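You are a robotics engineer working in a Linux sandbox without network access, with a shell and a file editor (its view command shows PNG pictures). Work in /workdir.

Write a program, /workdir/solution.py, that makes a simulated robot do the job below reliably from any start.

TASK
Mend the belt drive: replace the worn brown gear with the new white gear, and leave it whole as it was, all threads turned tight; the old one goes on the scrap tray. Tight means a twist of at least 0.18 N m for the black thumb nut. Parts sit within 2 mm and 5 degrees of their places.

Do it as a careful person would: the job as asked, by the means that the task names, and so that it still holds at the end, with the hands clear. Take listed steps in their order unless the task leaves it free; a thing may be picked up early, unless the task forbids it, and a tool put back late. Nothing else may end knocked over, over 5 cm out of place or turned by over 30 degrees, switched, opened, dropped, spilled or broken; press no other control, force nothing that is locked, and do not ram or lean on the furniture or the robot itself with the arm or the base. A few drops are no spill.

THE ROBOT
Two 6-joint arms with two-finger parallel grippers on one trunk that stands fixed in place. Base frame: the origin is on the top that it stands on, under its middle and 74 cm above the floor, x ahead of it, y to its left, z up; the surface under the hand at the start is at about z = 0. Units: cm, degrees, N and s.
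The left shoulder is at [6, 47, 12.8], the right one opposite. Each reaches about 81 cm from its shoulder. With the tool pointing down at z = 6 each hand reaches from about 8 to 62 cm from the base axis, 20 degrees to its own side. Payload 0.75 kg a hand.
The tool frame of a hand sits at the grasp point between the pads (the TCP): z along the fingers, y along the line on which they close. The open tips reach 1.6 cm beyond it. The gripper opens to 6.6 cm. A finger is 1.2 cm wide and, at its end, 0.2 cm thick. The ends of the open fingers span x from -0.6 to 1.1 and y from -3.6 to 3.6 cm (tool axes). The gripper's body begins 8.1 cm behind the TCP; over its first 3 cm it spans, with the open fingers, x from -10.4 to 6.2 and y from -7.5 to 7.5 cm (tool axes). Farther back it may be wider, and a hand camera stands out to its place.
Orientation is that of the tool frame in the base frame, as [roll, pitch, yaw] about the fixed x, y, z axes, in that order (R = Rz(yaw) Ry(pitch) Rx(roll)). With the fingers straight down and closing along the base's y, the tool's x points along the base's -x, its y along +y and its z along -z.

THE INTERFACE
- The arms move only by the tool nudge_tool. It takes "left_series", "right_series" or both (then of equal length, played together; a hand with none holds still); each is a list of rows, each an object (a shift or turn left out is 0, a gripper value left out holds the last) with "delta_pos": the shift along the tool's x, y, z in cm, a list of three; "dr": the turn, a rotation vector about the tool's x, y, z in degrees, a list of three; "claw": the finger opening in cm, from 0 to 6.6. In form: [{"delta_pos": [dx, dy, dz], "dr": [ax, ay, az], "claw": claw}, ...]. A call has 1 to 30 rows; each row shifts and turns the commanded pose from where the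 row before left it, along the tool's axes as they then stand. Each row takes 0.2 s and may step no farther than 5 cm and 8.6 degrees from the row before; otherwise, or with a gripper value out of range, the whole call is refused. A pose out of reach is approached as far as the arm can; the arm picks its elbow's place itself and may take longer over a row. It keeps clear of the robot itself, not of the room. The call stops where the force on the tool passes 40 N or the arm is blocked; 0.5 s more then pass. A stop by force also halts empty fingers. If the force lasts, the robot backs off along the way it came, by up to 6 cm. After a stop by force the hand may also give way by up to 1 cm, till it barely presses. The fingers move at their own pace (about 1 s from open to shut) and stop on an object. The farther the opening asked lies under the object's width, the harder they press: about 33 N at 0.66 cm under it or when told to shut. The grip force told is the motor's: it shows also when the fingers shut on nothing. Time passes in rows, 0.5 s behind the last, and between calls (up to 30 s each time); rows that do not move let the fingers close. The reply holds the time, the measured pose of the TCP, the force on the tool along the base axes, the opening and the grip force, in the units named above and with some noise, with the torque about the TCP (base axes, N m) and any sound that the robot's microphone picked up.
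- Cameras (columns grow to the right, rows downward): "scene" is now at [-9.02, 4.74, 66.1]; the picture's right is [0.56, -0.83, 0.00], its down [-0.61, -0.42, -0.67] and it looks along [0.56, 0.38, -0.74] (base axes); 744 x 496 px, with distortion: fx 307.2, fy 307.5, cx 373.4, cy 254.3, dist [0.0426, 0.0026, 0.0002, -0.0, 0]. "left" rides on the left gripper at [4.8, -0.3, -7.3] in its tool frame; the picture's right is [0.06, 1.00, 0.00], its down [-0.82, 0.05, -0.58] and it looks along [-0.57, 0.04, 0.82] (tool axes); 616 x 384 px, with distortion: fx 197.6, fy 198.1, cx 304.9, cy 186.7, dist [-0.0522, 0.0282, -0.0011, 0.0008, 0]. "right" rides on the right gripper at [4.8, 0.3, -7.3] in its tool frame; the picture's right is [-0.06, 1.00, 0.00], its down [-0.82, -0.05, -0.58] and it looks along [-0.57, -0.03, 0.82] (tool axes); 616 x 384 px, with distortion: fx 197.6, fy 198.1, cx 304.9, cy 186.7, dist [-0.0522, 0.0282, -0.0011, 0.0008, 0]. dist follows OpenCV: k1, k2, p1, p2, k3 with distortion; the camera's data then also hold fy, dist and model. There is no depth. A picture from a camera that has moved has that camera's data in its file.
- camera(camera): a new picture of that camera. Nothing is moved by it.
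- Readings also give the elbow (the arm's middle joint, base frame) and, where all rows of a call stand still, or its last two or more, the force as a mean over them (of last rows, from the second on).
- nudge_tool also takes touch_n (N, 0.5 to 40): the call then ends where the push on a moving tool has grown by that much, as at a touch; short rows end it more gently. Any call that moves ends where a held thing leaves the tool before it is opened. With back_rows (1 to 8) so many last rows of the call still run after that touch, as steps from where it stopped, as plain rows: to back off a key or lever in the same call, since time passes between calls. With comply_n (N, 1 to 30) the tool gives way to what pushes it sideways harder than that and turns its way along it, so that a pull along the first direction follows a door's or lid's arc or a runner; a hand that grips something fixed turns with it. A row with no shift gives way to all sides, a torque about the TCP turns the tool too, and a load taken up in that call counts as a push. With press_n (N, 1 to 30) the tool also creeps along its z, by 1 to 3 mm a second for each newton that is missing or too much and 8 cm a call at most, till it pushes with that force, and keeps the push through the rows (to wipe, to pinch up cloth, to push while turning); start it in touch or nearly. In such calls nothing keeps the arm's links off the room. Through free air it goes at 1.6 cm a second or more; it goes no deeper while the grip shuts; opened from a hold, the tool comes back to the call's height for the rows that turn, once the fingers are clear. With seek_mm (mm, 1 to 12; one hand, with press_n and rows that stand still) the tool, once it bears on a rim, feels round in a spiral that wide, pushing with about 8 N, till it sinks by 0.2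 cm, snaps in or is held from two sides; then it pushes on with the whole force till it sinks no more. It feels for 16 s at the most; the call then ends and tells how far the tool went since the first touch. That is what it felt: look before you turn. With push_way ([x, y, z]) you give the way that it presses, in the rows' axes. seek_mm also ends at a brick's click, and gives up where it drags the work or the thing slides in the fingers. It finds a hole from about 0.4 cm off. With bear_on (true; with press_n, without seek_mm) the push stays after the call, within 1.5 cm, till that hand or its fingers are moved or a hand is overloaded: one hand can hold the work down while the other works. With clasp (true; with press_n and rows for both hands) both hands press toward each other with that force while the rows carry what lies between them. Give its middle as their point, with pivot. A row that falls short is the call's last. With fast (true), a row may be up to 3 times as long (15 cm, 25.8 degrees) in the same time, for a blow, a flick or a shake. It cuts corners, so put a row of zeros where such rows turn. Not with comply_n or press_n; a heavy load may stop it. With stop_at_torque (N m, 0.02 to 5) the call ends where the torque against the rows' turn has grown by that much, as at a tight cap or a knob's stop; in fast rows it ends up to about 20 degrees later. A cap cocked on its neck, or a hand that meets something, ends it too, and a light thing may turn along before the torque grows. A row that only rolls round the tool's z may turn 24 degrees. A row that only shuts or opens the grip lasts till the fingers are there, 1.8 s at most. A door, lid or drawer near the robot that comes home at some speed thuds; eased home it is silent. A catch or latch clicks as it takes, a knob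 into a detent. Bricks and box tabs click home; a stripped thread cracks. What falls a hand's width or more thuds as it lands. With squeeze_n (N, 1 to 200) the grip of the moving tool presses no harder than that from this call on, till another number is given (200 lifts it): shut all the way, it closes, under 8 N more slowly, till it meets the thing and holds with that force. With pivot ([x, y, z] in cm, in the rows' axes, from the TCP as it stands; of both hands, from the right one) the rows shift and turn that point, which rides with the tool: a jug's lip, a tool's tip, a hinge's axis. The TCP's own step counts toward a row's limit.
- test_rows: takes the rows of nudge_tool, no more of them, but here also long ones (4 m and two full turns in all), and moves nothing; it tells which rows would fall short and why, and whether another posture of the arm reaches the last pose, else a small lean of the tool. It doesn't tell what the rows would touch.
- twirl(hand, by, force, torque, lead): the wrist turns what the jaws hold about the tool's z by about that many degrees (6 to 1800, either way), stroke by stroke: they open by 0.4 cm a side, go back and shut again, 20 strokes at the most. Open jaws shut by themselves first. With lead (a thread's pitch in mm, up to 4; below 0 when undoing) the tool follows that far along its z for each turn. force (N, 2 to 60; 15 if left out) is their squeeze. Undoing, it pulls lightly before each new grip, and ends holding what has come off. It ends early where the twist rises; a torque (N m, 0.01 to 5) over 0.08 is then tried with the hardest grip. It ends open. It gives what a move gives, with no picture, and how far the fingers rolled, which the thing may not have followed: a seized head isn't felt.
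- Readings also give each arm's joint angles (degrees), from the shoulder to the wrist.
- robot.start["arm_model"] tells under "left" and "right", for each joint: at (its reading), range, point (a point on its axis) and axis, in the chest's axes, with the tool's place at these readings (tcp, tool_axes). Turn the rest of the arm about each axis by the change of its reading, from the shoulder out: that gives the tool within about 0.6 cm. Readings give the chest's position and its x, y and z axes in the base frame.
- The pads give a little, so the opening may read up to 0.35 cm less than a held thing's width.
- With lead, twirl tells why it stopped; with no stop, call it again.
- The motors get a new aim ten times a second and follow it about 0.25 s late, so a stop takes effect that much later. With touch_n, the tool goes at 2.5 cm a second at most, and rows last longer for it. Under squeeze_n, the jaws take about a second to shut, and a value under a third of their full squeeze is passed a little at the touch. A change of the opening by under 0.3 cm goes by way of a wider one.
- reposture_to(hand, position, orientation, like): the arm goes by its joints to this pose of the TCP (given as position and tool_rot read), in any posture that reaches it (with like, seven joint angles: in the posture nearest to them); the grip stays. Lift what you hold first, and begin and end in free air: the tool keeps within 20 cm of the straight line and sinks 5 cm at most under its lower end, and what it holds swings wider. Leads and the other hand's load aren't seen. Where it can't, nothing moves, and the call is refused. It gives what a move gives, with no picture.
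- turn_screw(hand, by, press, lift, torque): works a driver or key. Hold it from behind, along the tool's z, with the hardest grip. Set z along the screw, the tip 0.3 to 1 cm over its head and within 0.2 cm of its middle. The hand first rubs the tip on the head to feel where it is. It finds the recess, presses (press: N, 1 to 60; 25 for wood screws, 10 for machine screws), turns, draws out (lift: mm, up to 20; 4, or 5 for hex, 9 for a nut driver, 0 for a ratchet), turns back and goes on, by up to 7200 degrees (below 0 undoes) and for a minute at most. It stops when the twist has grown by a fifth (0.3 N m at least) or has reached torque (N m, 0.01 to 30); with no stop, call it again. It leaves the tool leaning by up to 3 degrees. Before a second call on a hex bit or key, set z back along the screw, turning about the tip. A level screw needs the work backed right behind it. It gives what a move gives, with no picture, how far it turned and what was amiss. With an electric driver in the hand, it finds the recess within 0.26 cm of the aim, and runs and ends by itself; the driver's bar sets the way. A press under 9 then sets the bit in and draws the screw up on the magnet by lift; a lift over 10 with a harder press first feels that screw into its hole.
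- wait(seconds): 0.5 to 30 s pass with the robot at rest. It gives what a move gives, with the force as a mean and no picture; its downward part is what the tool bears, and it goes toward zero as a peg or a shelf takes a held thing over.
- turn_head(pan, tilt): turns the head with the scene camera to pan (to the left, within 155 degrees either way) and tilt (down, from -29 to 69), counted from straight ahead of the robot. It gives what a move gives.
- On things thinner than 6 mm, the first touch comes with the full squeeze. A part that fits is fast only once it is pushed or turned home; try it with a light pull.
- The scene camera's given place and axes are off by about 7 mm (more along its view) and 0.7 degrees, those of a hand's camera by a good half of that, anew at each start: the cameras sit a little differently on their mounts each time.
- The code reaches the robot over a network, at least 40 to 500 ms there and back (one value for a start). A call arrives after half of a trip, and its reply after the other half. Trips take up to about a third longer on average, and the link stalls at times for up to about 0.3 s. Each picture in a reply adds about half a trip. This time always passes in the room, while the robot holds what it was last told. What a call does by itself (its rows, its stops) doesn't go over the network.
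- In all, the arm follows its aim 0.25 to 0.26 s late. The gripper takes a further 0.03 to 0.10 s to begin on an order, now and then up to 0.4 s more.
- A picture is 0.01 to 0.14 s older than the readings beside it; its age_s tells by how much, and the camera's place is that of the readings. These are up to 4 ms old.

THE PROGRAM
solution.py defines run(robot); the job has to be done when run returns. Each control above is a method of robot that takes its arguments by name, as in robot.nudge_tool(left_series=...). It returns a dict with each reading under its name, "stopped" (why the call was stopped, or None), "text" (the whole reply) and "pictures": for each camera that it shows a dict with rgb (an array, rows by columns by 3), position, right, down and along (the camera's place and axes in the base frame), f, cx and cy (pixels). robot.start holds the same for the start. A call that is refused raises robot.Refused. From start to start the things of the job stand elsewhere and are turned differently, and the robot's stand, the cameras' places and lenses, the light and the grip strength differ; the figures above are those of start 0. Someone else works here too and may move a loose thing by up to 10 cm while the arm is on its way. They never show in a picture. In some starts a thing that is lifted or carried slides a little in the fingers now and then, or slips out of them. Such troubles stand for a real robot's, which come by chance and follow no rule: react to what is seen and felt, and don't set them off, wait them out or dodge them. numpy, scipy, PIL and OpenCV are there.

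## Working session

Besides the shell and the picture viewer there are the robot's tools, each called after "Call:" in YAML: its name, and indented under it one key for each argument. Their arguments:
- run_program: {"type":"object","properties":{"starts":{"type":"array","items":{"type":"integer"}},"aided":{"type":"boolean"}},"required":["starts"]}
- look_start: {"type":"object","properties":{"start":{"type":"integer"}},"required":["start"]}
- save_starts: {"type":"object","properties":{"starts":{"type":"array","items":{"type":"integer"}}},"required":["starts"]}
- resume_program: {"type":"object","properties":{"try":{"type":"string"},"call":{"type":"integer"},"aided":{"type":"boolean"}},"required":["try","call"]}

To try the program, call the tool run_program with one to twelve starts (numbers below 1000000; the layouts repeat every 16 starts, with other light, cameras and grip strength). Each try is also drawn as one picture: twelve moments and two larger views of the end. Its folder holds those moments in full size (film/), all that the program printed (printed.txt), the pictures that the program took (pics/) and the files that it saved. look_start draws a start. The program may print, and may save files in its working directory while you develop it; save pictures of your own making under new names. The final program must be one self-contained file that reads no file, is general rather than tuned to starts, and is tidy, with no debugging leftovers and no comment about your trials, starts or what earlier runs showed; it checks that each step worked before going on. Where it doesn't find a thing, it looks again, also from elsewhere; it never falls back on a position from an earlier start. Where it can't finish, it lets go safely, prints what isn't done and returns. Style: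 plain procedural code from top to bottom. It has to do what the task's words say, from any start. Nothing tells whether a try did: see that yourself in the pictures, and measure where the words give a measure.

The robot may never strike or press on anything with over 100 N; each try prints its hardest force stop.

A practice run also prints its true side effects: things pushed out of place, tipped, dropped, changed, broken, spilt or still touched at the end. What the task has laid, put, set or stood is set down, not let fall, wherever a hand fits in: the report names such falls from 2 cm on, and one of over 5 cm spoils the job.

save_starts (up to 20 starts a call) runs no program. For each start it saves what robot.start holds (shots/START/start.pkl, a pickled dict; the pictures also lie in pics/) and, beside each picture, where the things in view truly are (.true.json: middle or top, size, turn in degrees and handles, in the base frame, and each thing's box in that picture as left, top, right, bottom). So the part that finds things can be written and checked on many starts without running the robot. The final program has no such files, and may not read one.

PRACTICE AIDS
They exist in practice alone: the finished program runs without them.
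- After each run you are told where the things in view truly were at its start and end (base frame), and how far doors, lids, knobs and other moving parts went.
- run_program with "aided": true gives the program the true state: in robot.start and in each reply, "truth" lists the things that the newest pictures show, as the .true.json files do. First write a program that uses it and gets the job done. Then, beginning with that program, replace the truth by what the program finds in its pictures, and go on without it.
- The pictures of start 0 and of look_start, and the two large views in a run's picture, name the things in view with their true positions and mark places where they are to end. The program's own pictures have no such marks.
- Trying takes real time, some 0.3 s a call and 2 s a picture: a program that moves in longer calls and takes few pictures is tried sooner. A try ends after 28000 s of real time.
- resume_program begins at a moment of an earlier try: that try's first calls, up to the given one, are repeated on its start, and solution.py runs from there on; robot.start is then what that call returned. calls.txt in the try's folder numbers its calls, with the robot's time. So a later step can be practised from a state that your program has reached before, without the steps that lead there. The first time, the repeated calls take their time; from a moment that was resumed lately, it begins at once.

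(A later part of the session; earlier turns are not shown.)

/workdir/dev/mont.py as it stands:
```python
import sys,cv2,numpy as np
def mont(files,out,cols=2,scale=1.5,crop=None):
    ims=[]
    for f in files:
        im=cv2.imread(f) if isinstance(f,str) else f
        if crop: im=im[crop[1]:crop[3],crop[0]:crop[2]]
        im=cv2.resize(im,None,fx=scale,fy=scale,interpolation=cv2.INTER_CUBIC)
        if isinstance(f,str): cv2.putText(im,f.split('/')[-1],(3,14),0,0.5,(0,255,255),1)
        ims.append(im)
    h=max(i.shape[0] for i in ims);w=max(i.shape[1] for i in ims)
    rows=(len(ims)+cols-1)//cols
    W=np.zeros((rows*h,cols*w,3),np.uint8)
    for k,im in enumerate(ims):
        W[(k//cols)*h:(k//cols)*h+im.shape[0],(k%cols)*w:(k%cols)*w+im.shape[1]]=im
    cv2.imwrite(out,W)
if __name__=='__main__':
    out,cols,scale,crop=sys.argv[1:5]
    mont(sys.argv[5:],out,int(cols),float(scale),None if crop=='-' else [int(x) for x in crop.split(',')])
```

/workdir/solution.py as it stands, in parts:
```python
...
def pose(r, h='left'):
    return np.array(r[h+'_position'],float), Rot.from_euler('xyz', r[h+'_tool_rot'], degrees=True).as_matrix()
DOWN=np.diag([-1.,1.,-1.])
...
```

View /workdir/tmp/a.png

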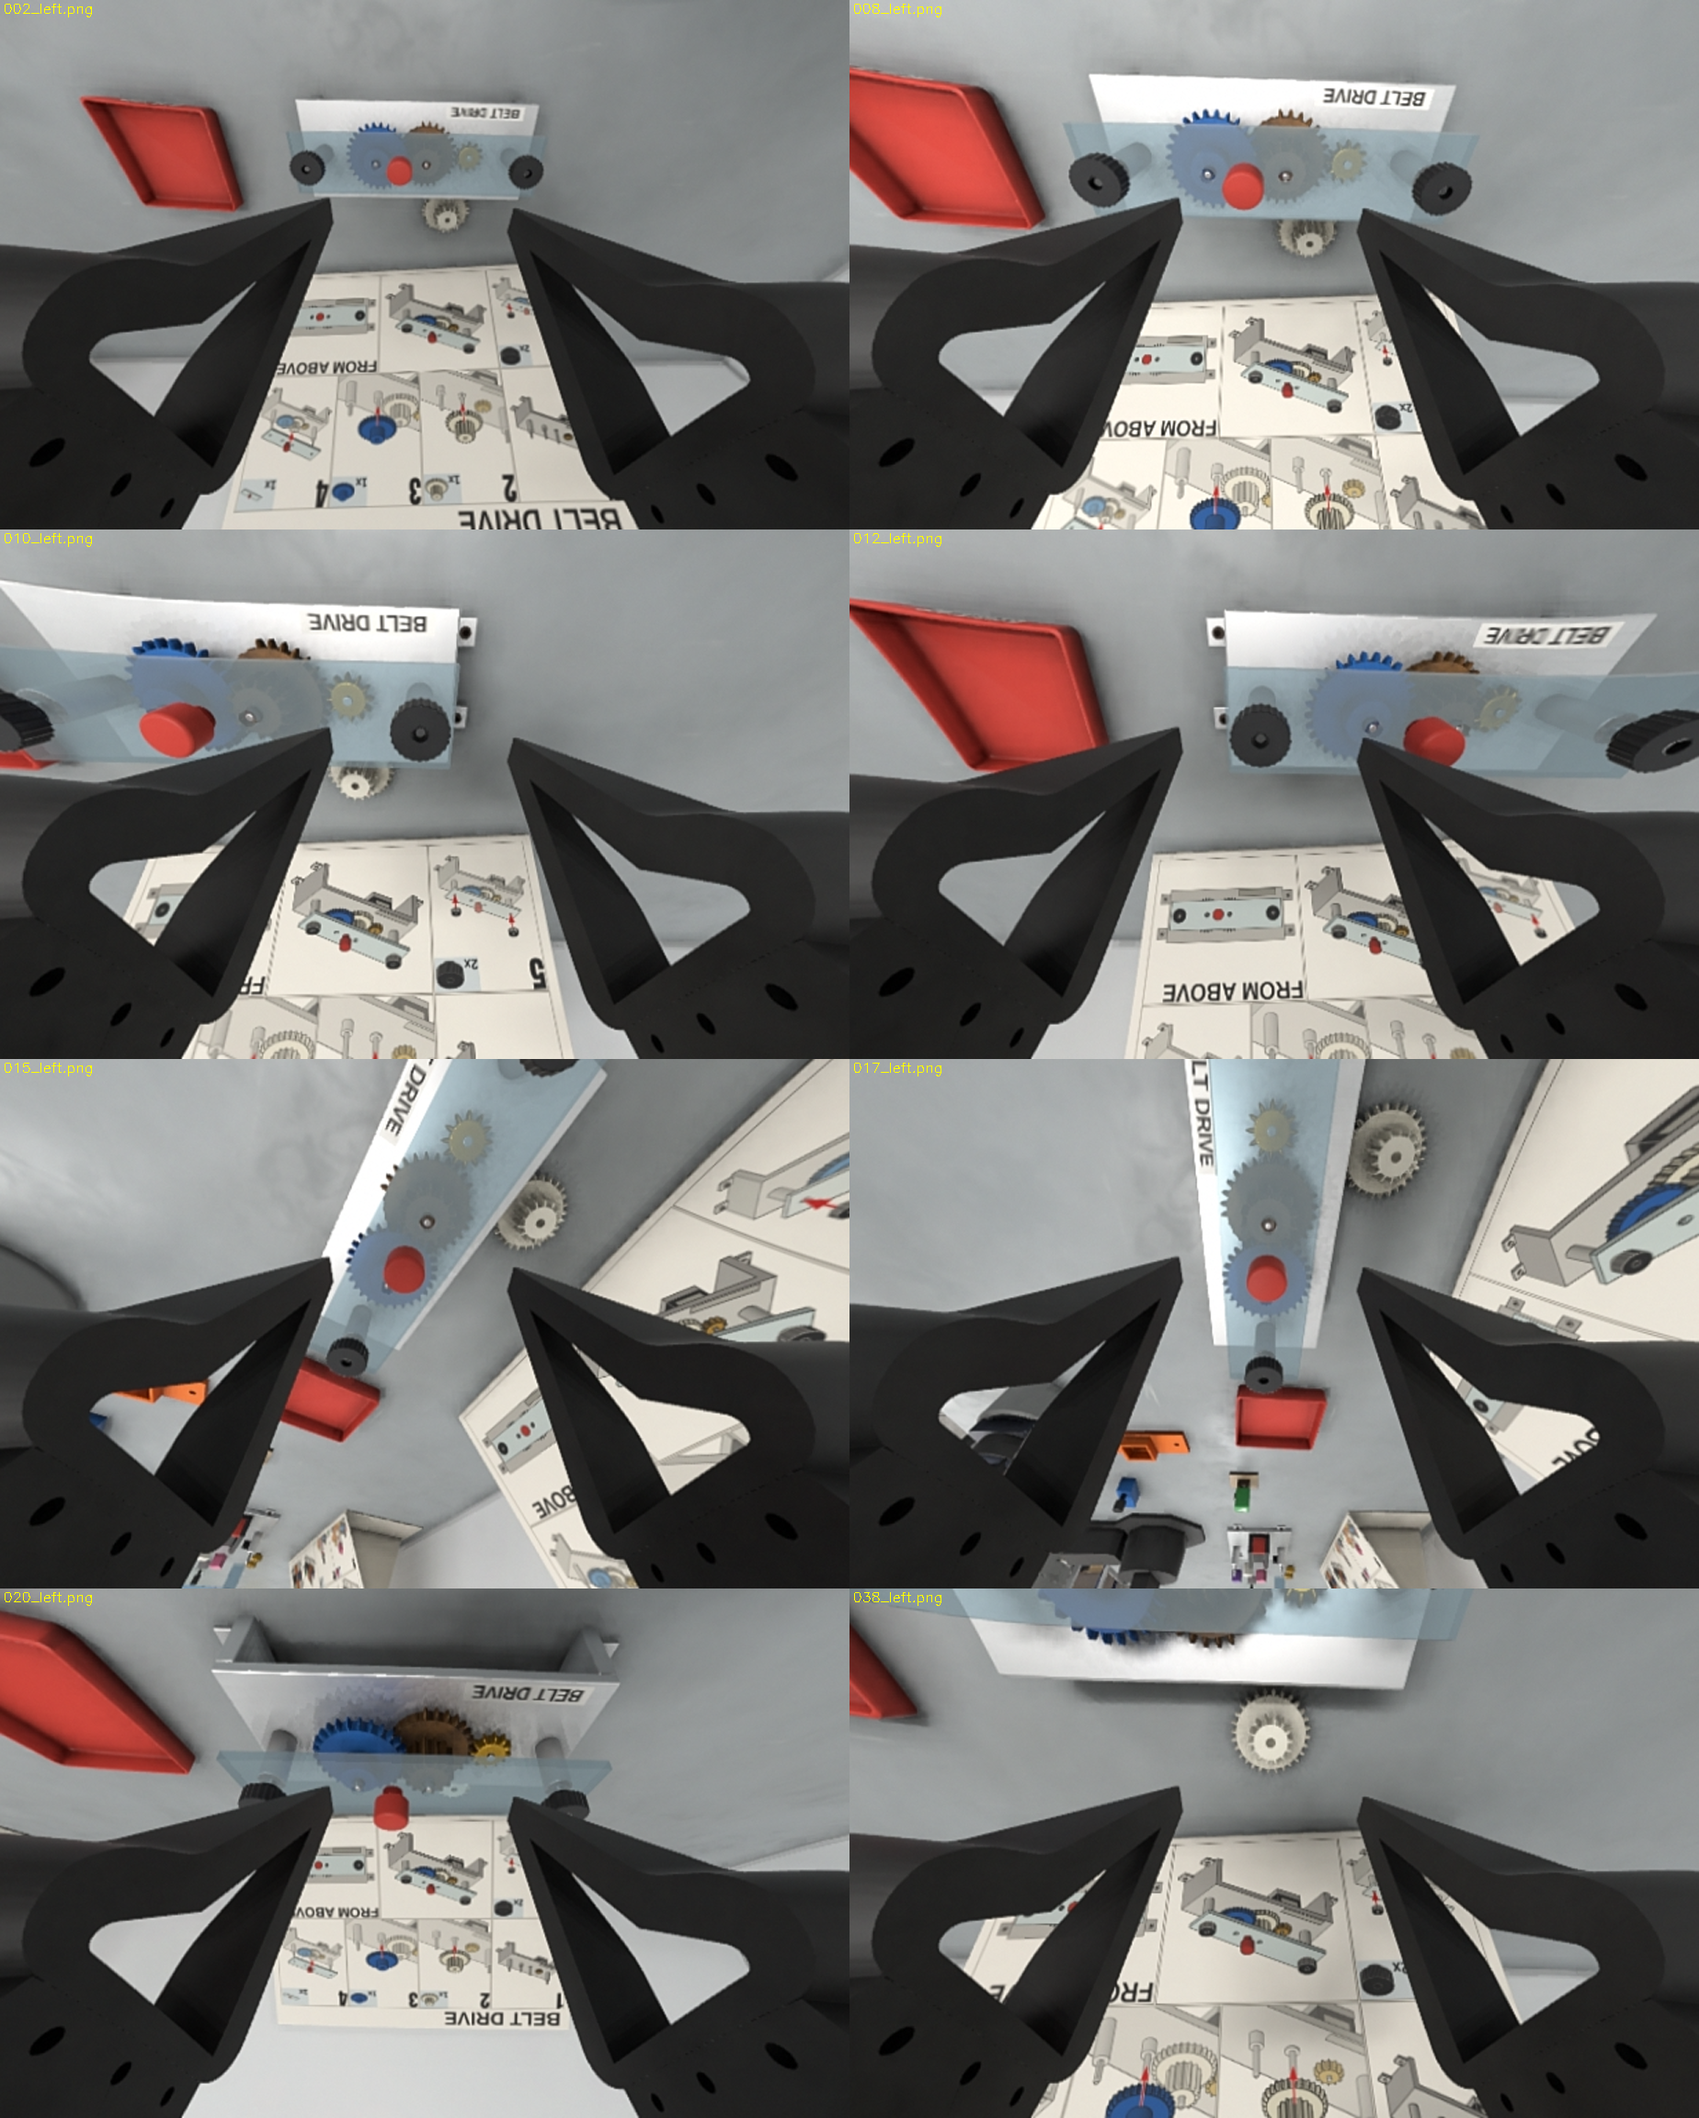

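View /workdir/tmp/b.png

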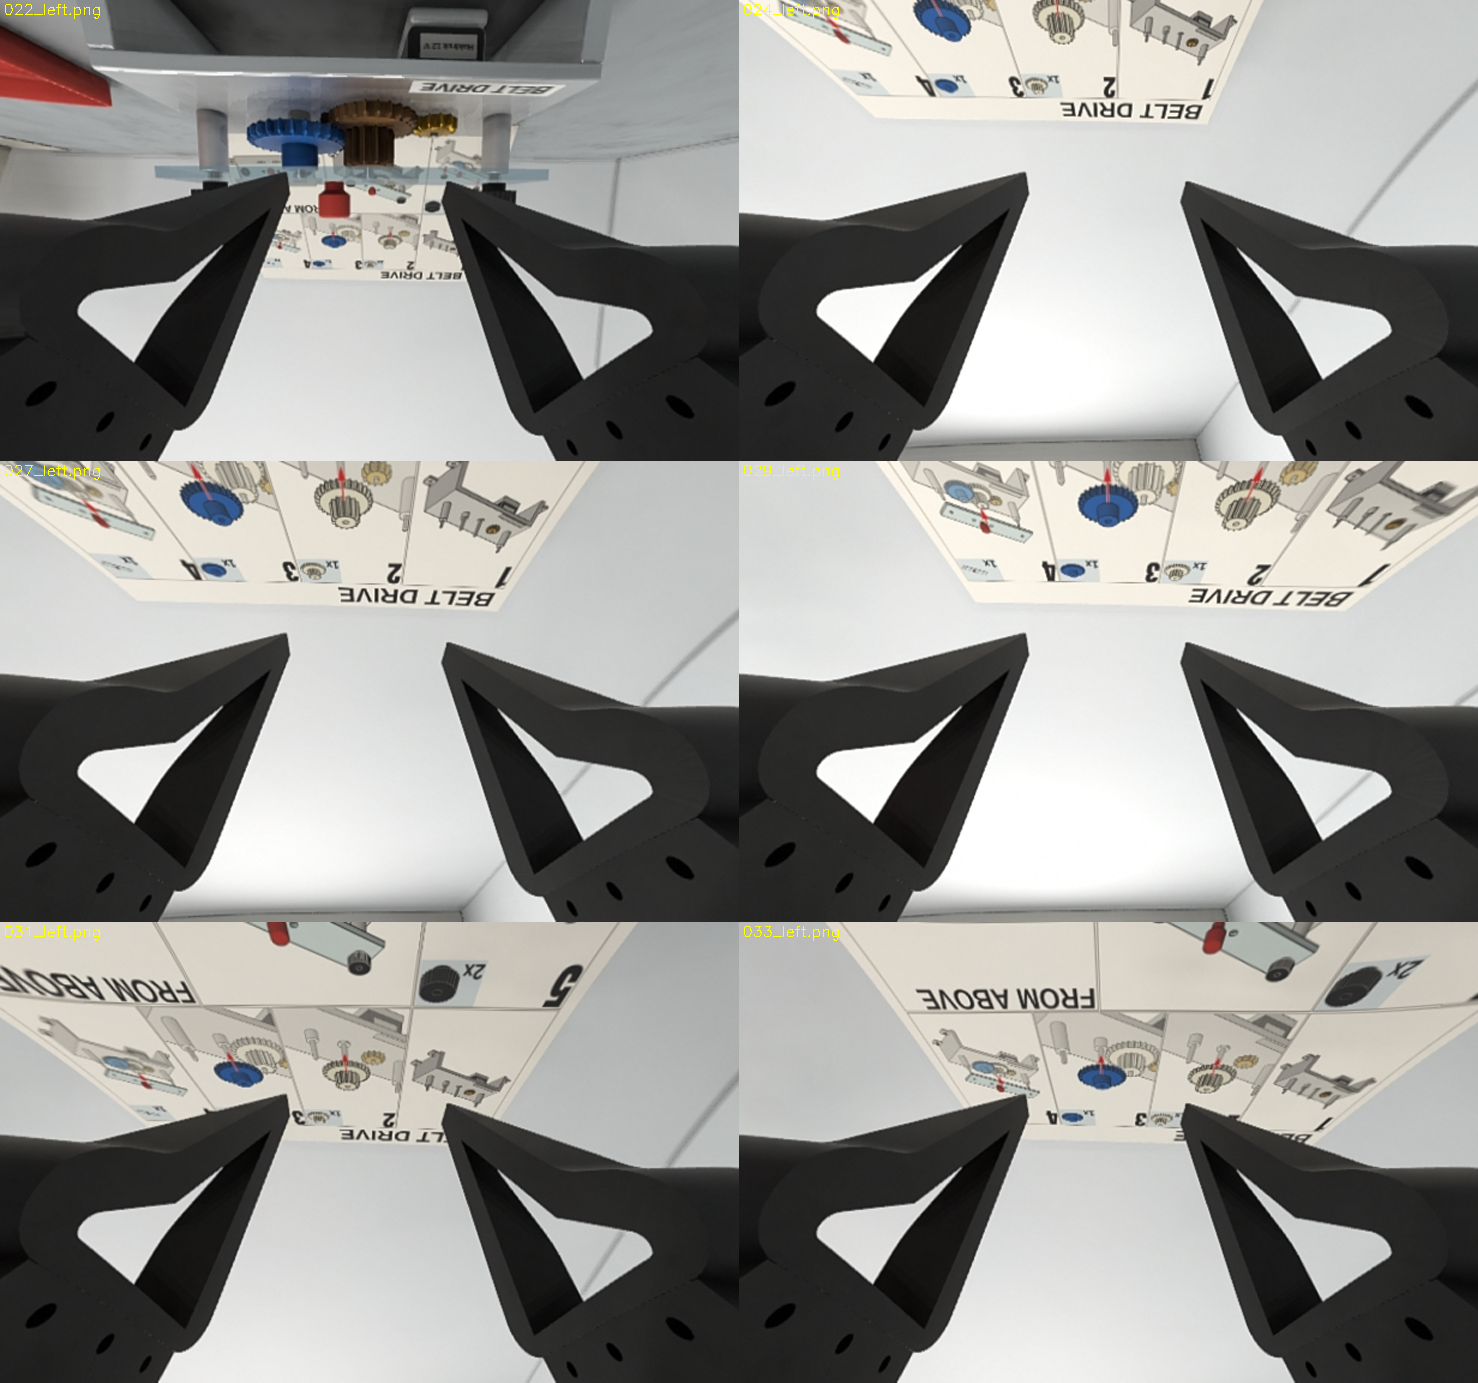

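```bash
cd /workdir && cat > dev/common.py <<'EOF'
import numpy as np, cv2, pickle, json
from scipy.spatial.transform import Rotation as Rot
from scipy.optimize import least_squares
from scipy.ndimage import map_coordinates
np.set_printoptions(precision=3,suppress=True,linewidth=160)
def campose(p): return np.array(p['position'],float), np.array([p['right'],p['down'],p['along']],float).T
def proj(p,X,c=None,R=None):
    if c is None: c,R=campose(p)
    Y=(np.asarray(X,float)-c)@R
    x,y=Y[...,0]/Y[...,2],Y[...,1]/Y[...,2]
    k1,k2,p1,p2,k3=p['dist'];r2=x*x+y*y
    g=1+k1*r2+k2*r2*r2+k3*r2**3
    return np.stack([p['f']*(x*g+2*p1*x*y+p2*(r2+2*x*x))+p['cx'],p['fy']*(y*g+p1*(r2+2*y*y)+2*p2*x*y)+p['cy']],-1)
def ray(p,uv):
    K=np.array([[p['f'],0,p['cx']],[0,p['fy'],p['cy']],[0,0,1]])
    uv=np.asarray(uv,float)
    n=cv2.undistortPointsIter(uv.reshape(-1,1,2),K,np.array(p['dist'],float),None,None,(3,30,1e-9)).reshape(uv.shape)
    return np.concatenate([n,np.ones(n.shape[:-1]+(1,))],-1)
def loadpic(f):
    p=json.load(open(f.replace('.png','.json')));p['rgb']=cv2.imread(f)[...,::-1].copy();return p
EOF
cat > tmp/t1.py <<'EOF'
import sys; sys.path.insert(0,'dev')
from common import *
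log=pickle.load(open('runs/002_start0/log.pkl','rb'))
print(type(log[0]['truth']), str(log[0]['truth'])[:900])
for r in log[:7]:
    p=r['pictures']['left']
    th=r['truth'] if isinstance(r['truth'],list) else r['truth']['left']
    for t in th:
        if 'nut' in t['name'] and 'box' in t: print(t['box'],proj(p,t['centre']))
EOF
python3 tmp/t1.py;  P=runs/002_start0/pics; python3 dev/mont.py tmp/a.png 1 3.5 60,0,520,200 $P/008_left.png $P/022_left.png
```

```text
<class 'list'> [{'name': 'white gear', 'centre': [37.6, 30.7, 1.5], 'size': [5.9, 5.9, 3.0], 'yaw': -112.0, 'tilt': 0, 'foot_top_z': [0.0, 3.0]}, {'name': 'blue gear', 'centre': [29.5, 23.5, 7.5], 'size': [5.9, 5.9, 2.2], 'yaw': -90.0, 'tilt': 0, 'foot_top_z': [6.4, 8.6]}, {'name': 'gear cover', 'centre': [29.5, 27.0, 10.1], 'size': [20.8, 5.0, 2.8], 'yaw': -90.0, 'tilt': 0, 'foot_top_z': [8.7, 11.5]}, {'name': 'black thumb nut', 'centre': [29.5, 35.8, 10.0], 'size': [2.6, 2.6, 1.5], 'yaw': -90.0, 'tilt': 0, 'foot_top_z': [9.3, 10.8]}, {'name': 'black thumb nut', 'centre': [29.5, 18.2, 10.0], 'size': [2.6, 2.6, 1.5], 'yaw': -90.0, 'tilt': 0, 'foot_top_z': [9.3, 10.8]}, {'name': 'worn brown gear', 'centre': [29.5, 27.8, 6.9], 'size': [5.9, 5.9, 3.0], 'yaw': -90.0, 'tilt': 0, 'foot_top_z': [5.4, 8.4]}, {'name': 'scrap tray', 'top': [31.5, 0.0, 0.4], 'size': [10.0, 10.0], 'yaw': -93.0}, {'name': 'drive le
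```

View /workdir/tmp/a.png

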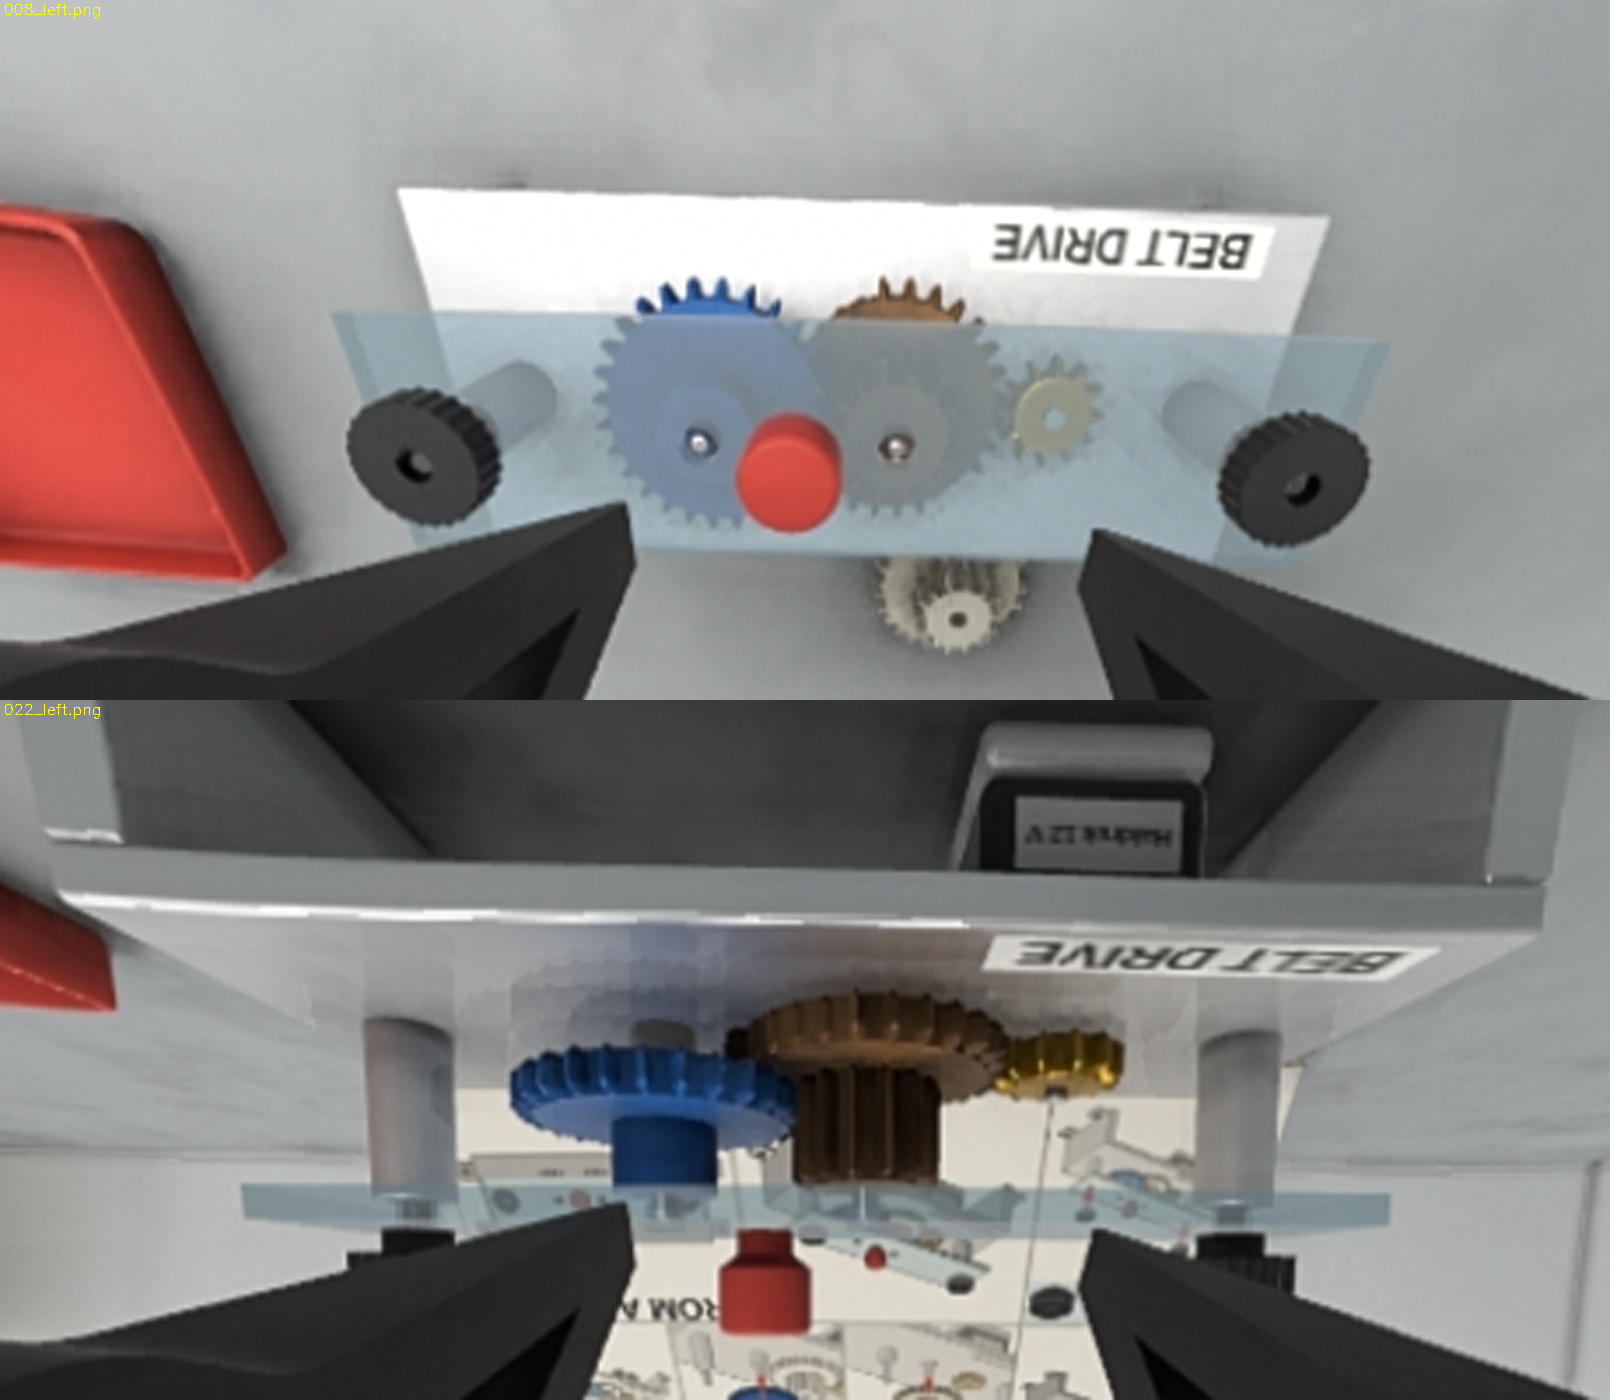

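```bash
cd /workdir && cat > tmp/t1.py <<'EOF'
import sys; sys.path.insert(0,'dev')
from common import *
s=1.4034
def M(d,o): return {k:((np.array(v)-o)+.5)/s-.5 for k,v in d.items()}
obs={'002':M(dict(nB=(311,172),nA=(536,176),ab=(382,167),aw=(434,167.5),pNL=(301,101),pNR=(549,106),pFR=(528,202),cNL=(291,134),cNR=(559,139),w=(455,224),br=(477,160)),(0,0)),
'008':{k:(np.array(v)+.5)/3.5-.5+(60,0) for k,v in dict(nB=(414,463),nA=(1302,486),ab=(701,443),aw=(897,447),pNL=(398,188),pNR=(1329,216),cNL=(331,312),cNR=(1390,343),w=(957,620),br=(1054,417)).items()},
'010':M(dict(nA=(428,747),aw=(254,729),br=(353,714),pNR=(467,620),w=(361,800),cNR=(467,675)),(0,539)),
'012':M(dict(nB=(1282,751),ab=(1397,741),pNL=(1247,621),pNR=(1686,625),br=(1526,721),cNL=(1247,678)),(864.5,539)),
'017':M(dict(nB=(1286,1406),aw=(1291,1247),br=(1293,1152),w=(1420,1178),pNL=(1236,1369),pFL=(1338,1372)),(864.5,1078)),
'015':M(dict(nB=(352,1386),aw=(435,1244),br=(475,1162),w=(550,1245),pFR=(617,1093),pFL=(406,1372)),(0,1078)),
'020':M(dict(pNL=(216,1702),pNR=(630,1712),cNL=(221,1788),cNR=(622,1799),br=(500,1785),ab=(366,1819),aw=(435,1821)),(0,1617))}
pics={k:loadpic(f'runs/002_start0/pics/{k}_left.png') for k in obs}
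def model(g):
    a,b,z,za,yb,zb=g
    d=dict(nA=(0,8.8,10.8),nB=(0,-8.8,10.8),ab=(0,-3.5,za),aw=(0,.8,za),pNL=(-a,-b,z),pNR=(-a,b,z),pFL=(a,-b,z),pFR=(a,b,z),cNL=(-2.5,-10.4,9.3),cNR=(-2.5,10.4,9.3),w=(8.1,3.7,3),br=(0,yb,zb))
    return {k:np.array(v)+(29.5,27,0) for k,v in d.items()}
def res(x):
    m=model(x[:6]);out=[]
    for i,k in enumerate(obs):
        c,R=campose(pics[k]);d=x[6+6*i:12+6*i]
        for n,uv in obs[k].items(): out.append(proj(pics[k],m[n],c+d[:3],Rot.from_rotvec(d[3:]).as_matrix()@R)-uv)
    return np.concatenate(out)
r=least_squares(res,np.r_[4.5,11,5,9.3,5,6,np.zeros(6*len(obs))])
print(r.x[:6],r.fun.std())
for i,k in enumerate(obs):
    d=r.x[6+6*i:12+6*i];print(k,d[:3],np.degrees(d[3:]))
EOF
python3 tmp/t1.py
```

```text
[ 4.373 10.723  5.195  9.19   4.807  6.379] 0.4647758577637174
002 [-0.068  0.464  0.125] [-0.656  0.275 -2.388]
008 [-0.005  0.247  0.197] [-0.187  0.34  -1.965]
010 [0.08  0.111 0.208] [ 0.057  0.564 -1.969]
012 [-0.054  0.227  0.254] [-0.124  0.134 -2.007]
017 [0.121 0.132 0.046] [-0.347  0.166 -2.052]
015 [0.14  0.371 0.106] [-1.025  0.367 -1.925]
020 [-0.331  0.493 -0.082] [ 1.323 -0.523 -1.928]
```

```bash
cd /workdir && cat > dev/exp_lib.py <<'EOF'
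import numpy as np, pickle
from scipy.spatial.transform import Rotation as Rot
np.set_printoptions(precision=2,suppress=True,linewidth=160)
LOG=[]
class Wrap:
    def __init__(s,r): s.r=r; s.start=r.start; s.Refused=r.Refused; LOG.append(('start',{},r.start)); s.last=r.start
    def __getattr__(s,n):
        def f(**k):
            o=getattr(s.r,n)(**k); LOG.append((n,k,o))
            if 'left_position' in o: s.last=o
            return o
        return f
def pose(r, h='left'):
    return np.array(r[h+'_position'],float), Rot.from_euler('xyz', r[h+'_tool_rot'], degrees=True).as_matrix()
DOWN=np.diag([-1.,1.,-1.])
def ori(yaw=0,pitch=0):
    return Rot.from_euler('z',yaw,degrees=True).as_matrix()@Rot.from_euler('y',pitch,degrees=True).as_matrix()@DOWN
st={}
STD=('time','left_','right_','chest','head pan','left joints','truth')
def show(tag,r):
    extra=[l for l in r['text'].split('\n') if not l.startswith(STD)]
    print(len(LOG)-1,tag,r['time'],r['left_position'],r['left_tool_rot'],'F',r['left_ft_force'],r['left_ft_torque'],'w',r['left_gripper_width'],r['left_finger_force'],extra)
def sync():
    st['p'],st['R']=pose(st['robot'].last)
def go(p1,R1=None,claw=None,step=3.,**kw):
    robot=st['robot']
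    p0,R0=st['p'],st['R']
    if R1 is None: R1=R0
    p1=np.array(p1,float)
    rv=Rot.from_matrix(R0.T@R1).as_rotvec()
    n=int(max(1,np.ceil(np.linalg.norm(p1-p0)/step),np.ceil(np.degrees(np.linalg.norm(rv))/7)))
    rows=[];R=R0
    for i in range(n):
        row={'delta_pos':(R.T@(p1-p0)/n).tolist(),'dr':np.degrees(rv/n).tolist()}
        if claw is not None: row['claw']=claw
        rows.append(row);R=R@Rot.from_rotvec(rv/n).as_matrix()
    for i in range(0,n,30):
        r=robot.nudge_tool(left_series=rows[i:i+30],**kw)
    st['p'],st['R']=p1,R1
    show(f'go {p1}',r)
    return r
def fine(p,R,n=4):
    for i in range(n):
        pm,Rm=pose(st['robot'].last)
        go(st['p']+np.array(p)-pm,R@Rm.T@st['R'])
def claw(w,**kw):
    r=st['robot'].nudge_tool(left_series=[{'claw':w}],**kw);show('claw',r);return r
def pic(*names):
    r=st['robot'].camera(camera='left')
    for t in r.get('truth',[]):
        if any(n in t['name'] for n in names): print('   truth',t)
    return r
def run(robot):
    robot=st['robot']=Wrap(robot)
    if 'left_position' not in robot.start: robot.wait(seconds=0.5)
    sync()
    try: main(robot)
    finally: pickle.dump(LOG,open('log.pkl','wb'))
EOF
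cat > tmp/e.py <<'EOF'
def main(robot):
    go([24,30,22],ori())
    for w in [6.6,5,3.5,2,1,0]:
        claw(w);pic()
    claw(4.5)
    go([29.5,35.8,14],ori())
    base=np.array([29.5,35.8,14])
    for ax in range(3):
        for k in list(range(1,6))+list(range(4,-6,-1))+list(range(-4,1)):
            go(base+np.eye(3)[ax]*0.15*k)
    fine(base,ori());pic()
    go(st['p']+[0,0,-2.4],step=0.5)
    fine([29.5,35.8,11.3],ori());pic()
    claw(0,squeeze_n=15);pic('nut')
    for i in range(6):
        r=robot.twirl(hand='left',by=-360,force=30,lead=-1.0);show('twirl',r);pic('nut')
        if r['left_finger_force']>5: break
EOF
cat dev/exp_lib.py tmp/e.py > solution.py
```

```text
(no output)
```

Call:
run_program:
  starts: [0]
  aided: true

```text
start 0: the program ran to its end; ended at 471 s after 100 calls; force stops 0; side effects: none; picture: runs/003_start0/film.png
truly, at the start (base frame, cm): white gear middle [37.6, 30.7, 1.5], turned -112.0 degrees; blue gear middle [29.5, 23.5, 7.5], turned -90.0 degrees; gear cover middle [29.5, 27.0, 10.1], turned -90.0 degrees; black thumb nut middle [29.5, 35.8, 10.0], turned -90.0 degrees; black thumb nut middle [29.5, 18.2, 10.0], turned -90.0 degrees; worn brown gear middle [29.5, 27.8, 6.9], turned -90.0 degrees; scrap tray top [31.5, 0.0, 0.4], turned -93.0 degrees; feeder leaflet middle [57.4, -54.0, 13.3], turned -90.0 degrees; drive leaflet middle [56.4, 27.8, 13.3], turned -86.0 degrees; green sensor middle [26.5, -19.5, 2.8], turned -90.0 degrees; sensor stand middle [26.5, -19.5, 0.9], turned -90.0 degrees
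truly, at the end (base frame, cm): white gear middle [37.6, 30.7, 1.5], turned -112.0 degrees; blue gear middle [29.5, 23.5, 7.5], turned -90.0 degrees; gear cover middle [29.5, 27.0, 10.1], turned -90.0 degrees; black thumb nut middle [29.5, 35.8, 10.6], turned -152.0 degrees; black thumb nut middle [29.5, 18.2, 10.0], turned -90.0 degrees; worn brown gear middle [29.5, 27.8, 6.9], turned -90.0 degrees; scrap tray top [31.5, 0.0, 0.4], turned -93.0 degrees; drive leaflet middle [56.4, 27.8, 13.3], turned -86.0 degrees; feeder leaflet middle [57.4, -54.0, 13.3], turned -90.0 degrees; scrap tray middle [31.5, 0.0, 1.1], turned -93.0 degrees; green sensor middle [26.5, -19.5, 2.8], turned -90.0 degrees; sensor stand middle [26.5, -19.5, 0.9], turned -90.0 degrees
rolled: -360.0', 'strokes: 4']
   truth {'name': 'black thumb nut', 'centre': [29.5, 35.8, 10.1], 'size': [2.6, 2.6, 1.5], 'yaw': -86.0, 'tilt': 0, 'foot_top_z': [9.4, 10.9]}
   truth {'name': 'black thumb nut', 'centre': [29.5, 18.2, 10.0], 'size': [2.6, 2.6, 1.5], 'yaw': -90.0, 'tilt': 0, 'foot_top_z': [9.3, 10.8]}
91 twirl 174.4 [29.68, 35.83, 11.51] [179.3, 0.8, 176.2] F [-0.7, 0.9, -1.4] [-0.17, -0.14, -0.02] w 5.76 0.0 ['fingers rolled: -360.0', 'strokes: 4']
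   truth {'name': 'black thumb nut', 'centre': [29.5, 35.8, 10.2], 'size': [2.6, 2.6, 1.5], 'yaw': -81.0, 'tilt': 0, 'foot_top_z': [9.5, 11.0]}
   truth {'name': 'black thumb nut', 'centre': [29.5, 18.2, 10.0], 'size': [2.6, 2.6, 1.5], 'yaw': -90.0, 'tilt': 0, 'foot_top_z': [9.3, 10.8]}
93 twirl 244.5 [29.6, 35.83, 11.6] [179.3, 1.5, 173.9] F [0.7, 0.4, 0.1] [-0.05, 0.1, -0.02] w 6.56 0.0 ['fingers rolled: -360.0', 'strokes: 4']
   truth {'name': 'black thumb nut', 'centre': [29.5, 35.8, 10.3], 'size': [2.6, 2.6, 1.5], 'yaw': -83.0, 'tilt': 0, 'foot_top_z': [9.6, 11.1]}
   truth {'name': 'black thumb nut', 'centre': [29.5, 18.2, 10.0], 'size': [2.6, 2.6, 1.5], 'yaw': -90.0, 'tilt': 0, 'foot_top_z': [9.3, 10.8]}
95 twirl 336.6 [29.6, 35.78, 11.44] [-178.8, -0.3, -59.3] F [0.8, 1.2, 1.4] [-0.05, 0.08, 0.0] w 6.53 0.0 ['fingers rolled: -335.0', 'strokes: 6']
   truth {'name': 'black thumb nut', 'centre': [29.5, 35.8, 10.4], 'size': [2.6, 2.6, 1.5], 'yaw': -107.0, 'tilt': 0, 'foot_top_z': [9.7, 11.2]}
   truth {'name': 'black thumb nut', 'centre': [29.5, 18.2, 10.0], 'size': [2.6, 2.6, 1.5], 'yaw': -90.0, 'tilt': 0, 'foot_top_z': [9.3, 10.8]}
97 twirl 403.4 [29.5, 35.95, 11.05] [-178.8, -0.4, -53.8] F [0.5, 1.2, 0.3] [-0.03, 0.11, 0.04] w 6.6 0.0 ['fingers rolled: -321.0', 'strokes: 3']
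   truth {'name': 'black thumb nut', 'centre': [29.5, 35.8, 10.5], 'size': [2.6, 2.6, 1.5], 'yaw': -148.0, 'tilt': 0, 'foot_top_z': [9.8, 11.3]}
   truth {'name': 'black thumb nut', 'centre': [29.5, 18.2, 10.0], 'size': [2.6, 2.6, 1.5], 'yaw': -90.0, 'tilt': 0, 'foot_top_z': [9.3, 10.8]}
99 twirl 470.5 [29.32, 36.17, 11.15] [-179.0, 0.0, -50.6] F [0.9, 0.5, 0.9] [-0.08, 0.08, 0.04] w 6.55 0.1 ['fingers rolled: -360.0', 'strokes: 4']
   truth {'name': 'black thumb nut', 'centre': [29.5, 35.8, 10.6], 'size': [2.6, 2.6, 1.5], 'yaw': -152.0, 'tilt': 0, 'foot_top_z': [9.9, 11.4]}
   truth {'name': 'black thumb nut', 'centre': [29.5, 18.2, 10.0], 'size': [2.6, 2.6, 1.5], 'yaw': -90.0, 'tilt': 0, 'foot_top_z': [9.3, 10.8]}
```

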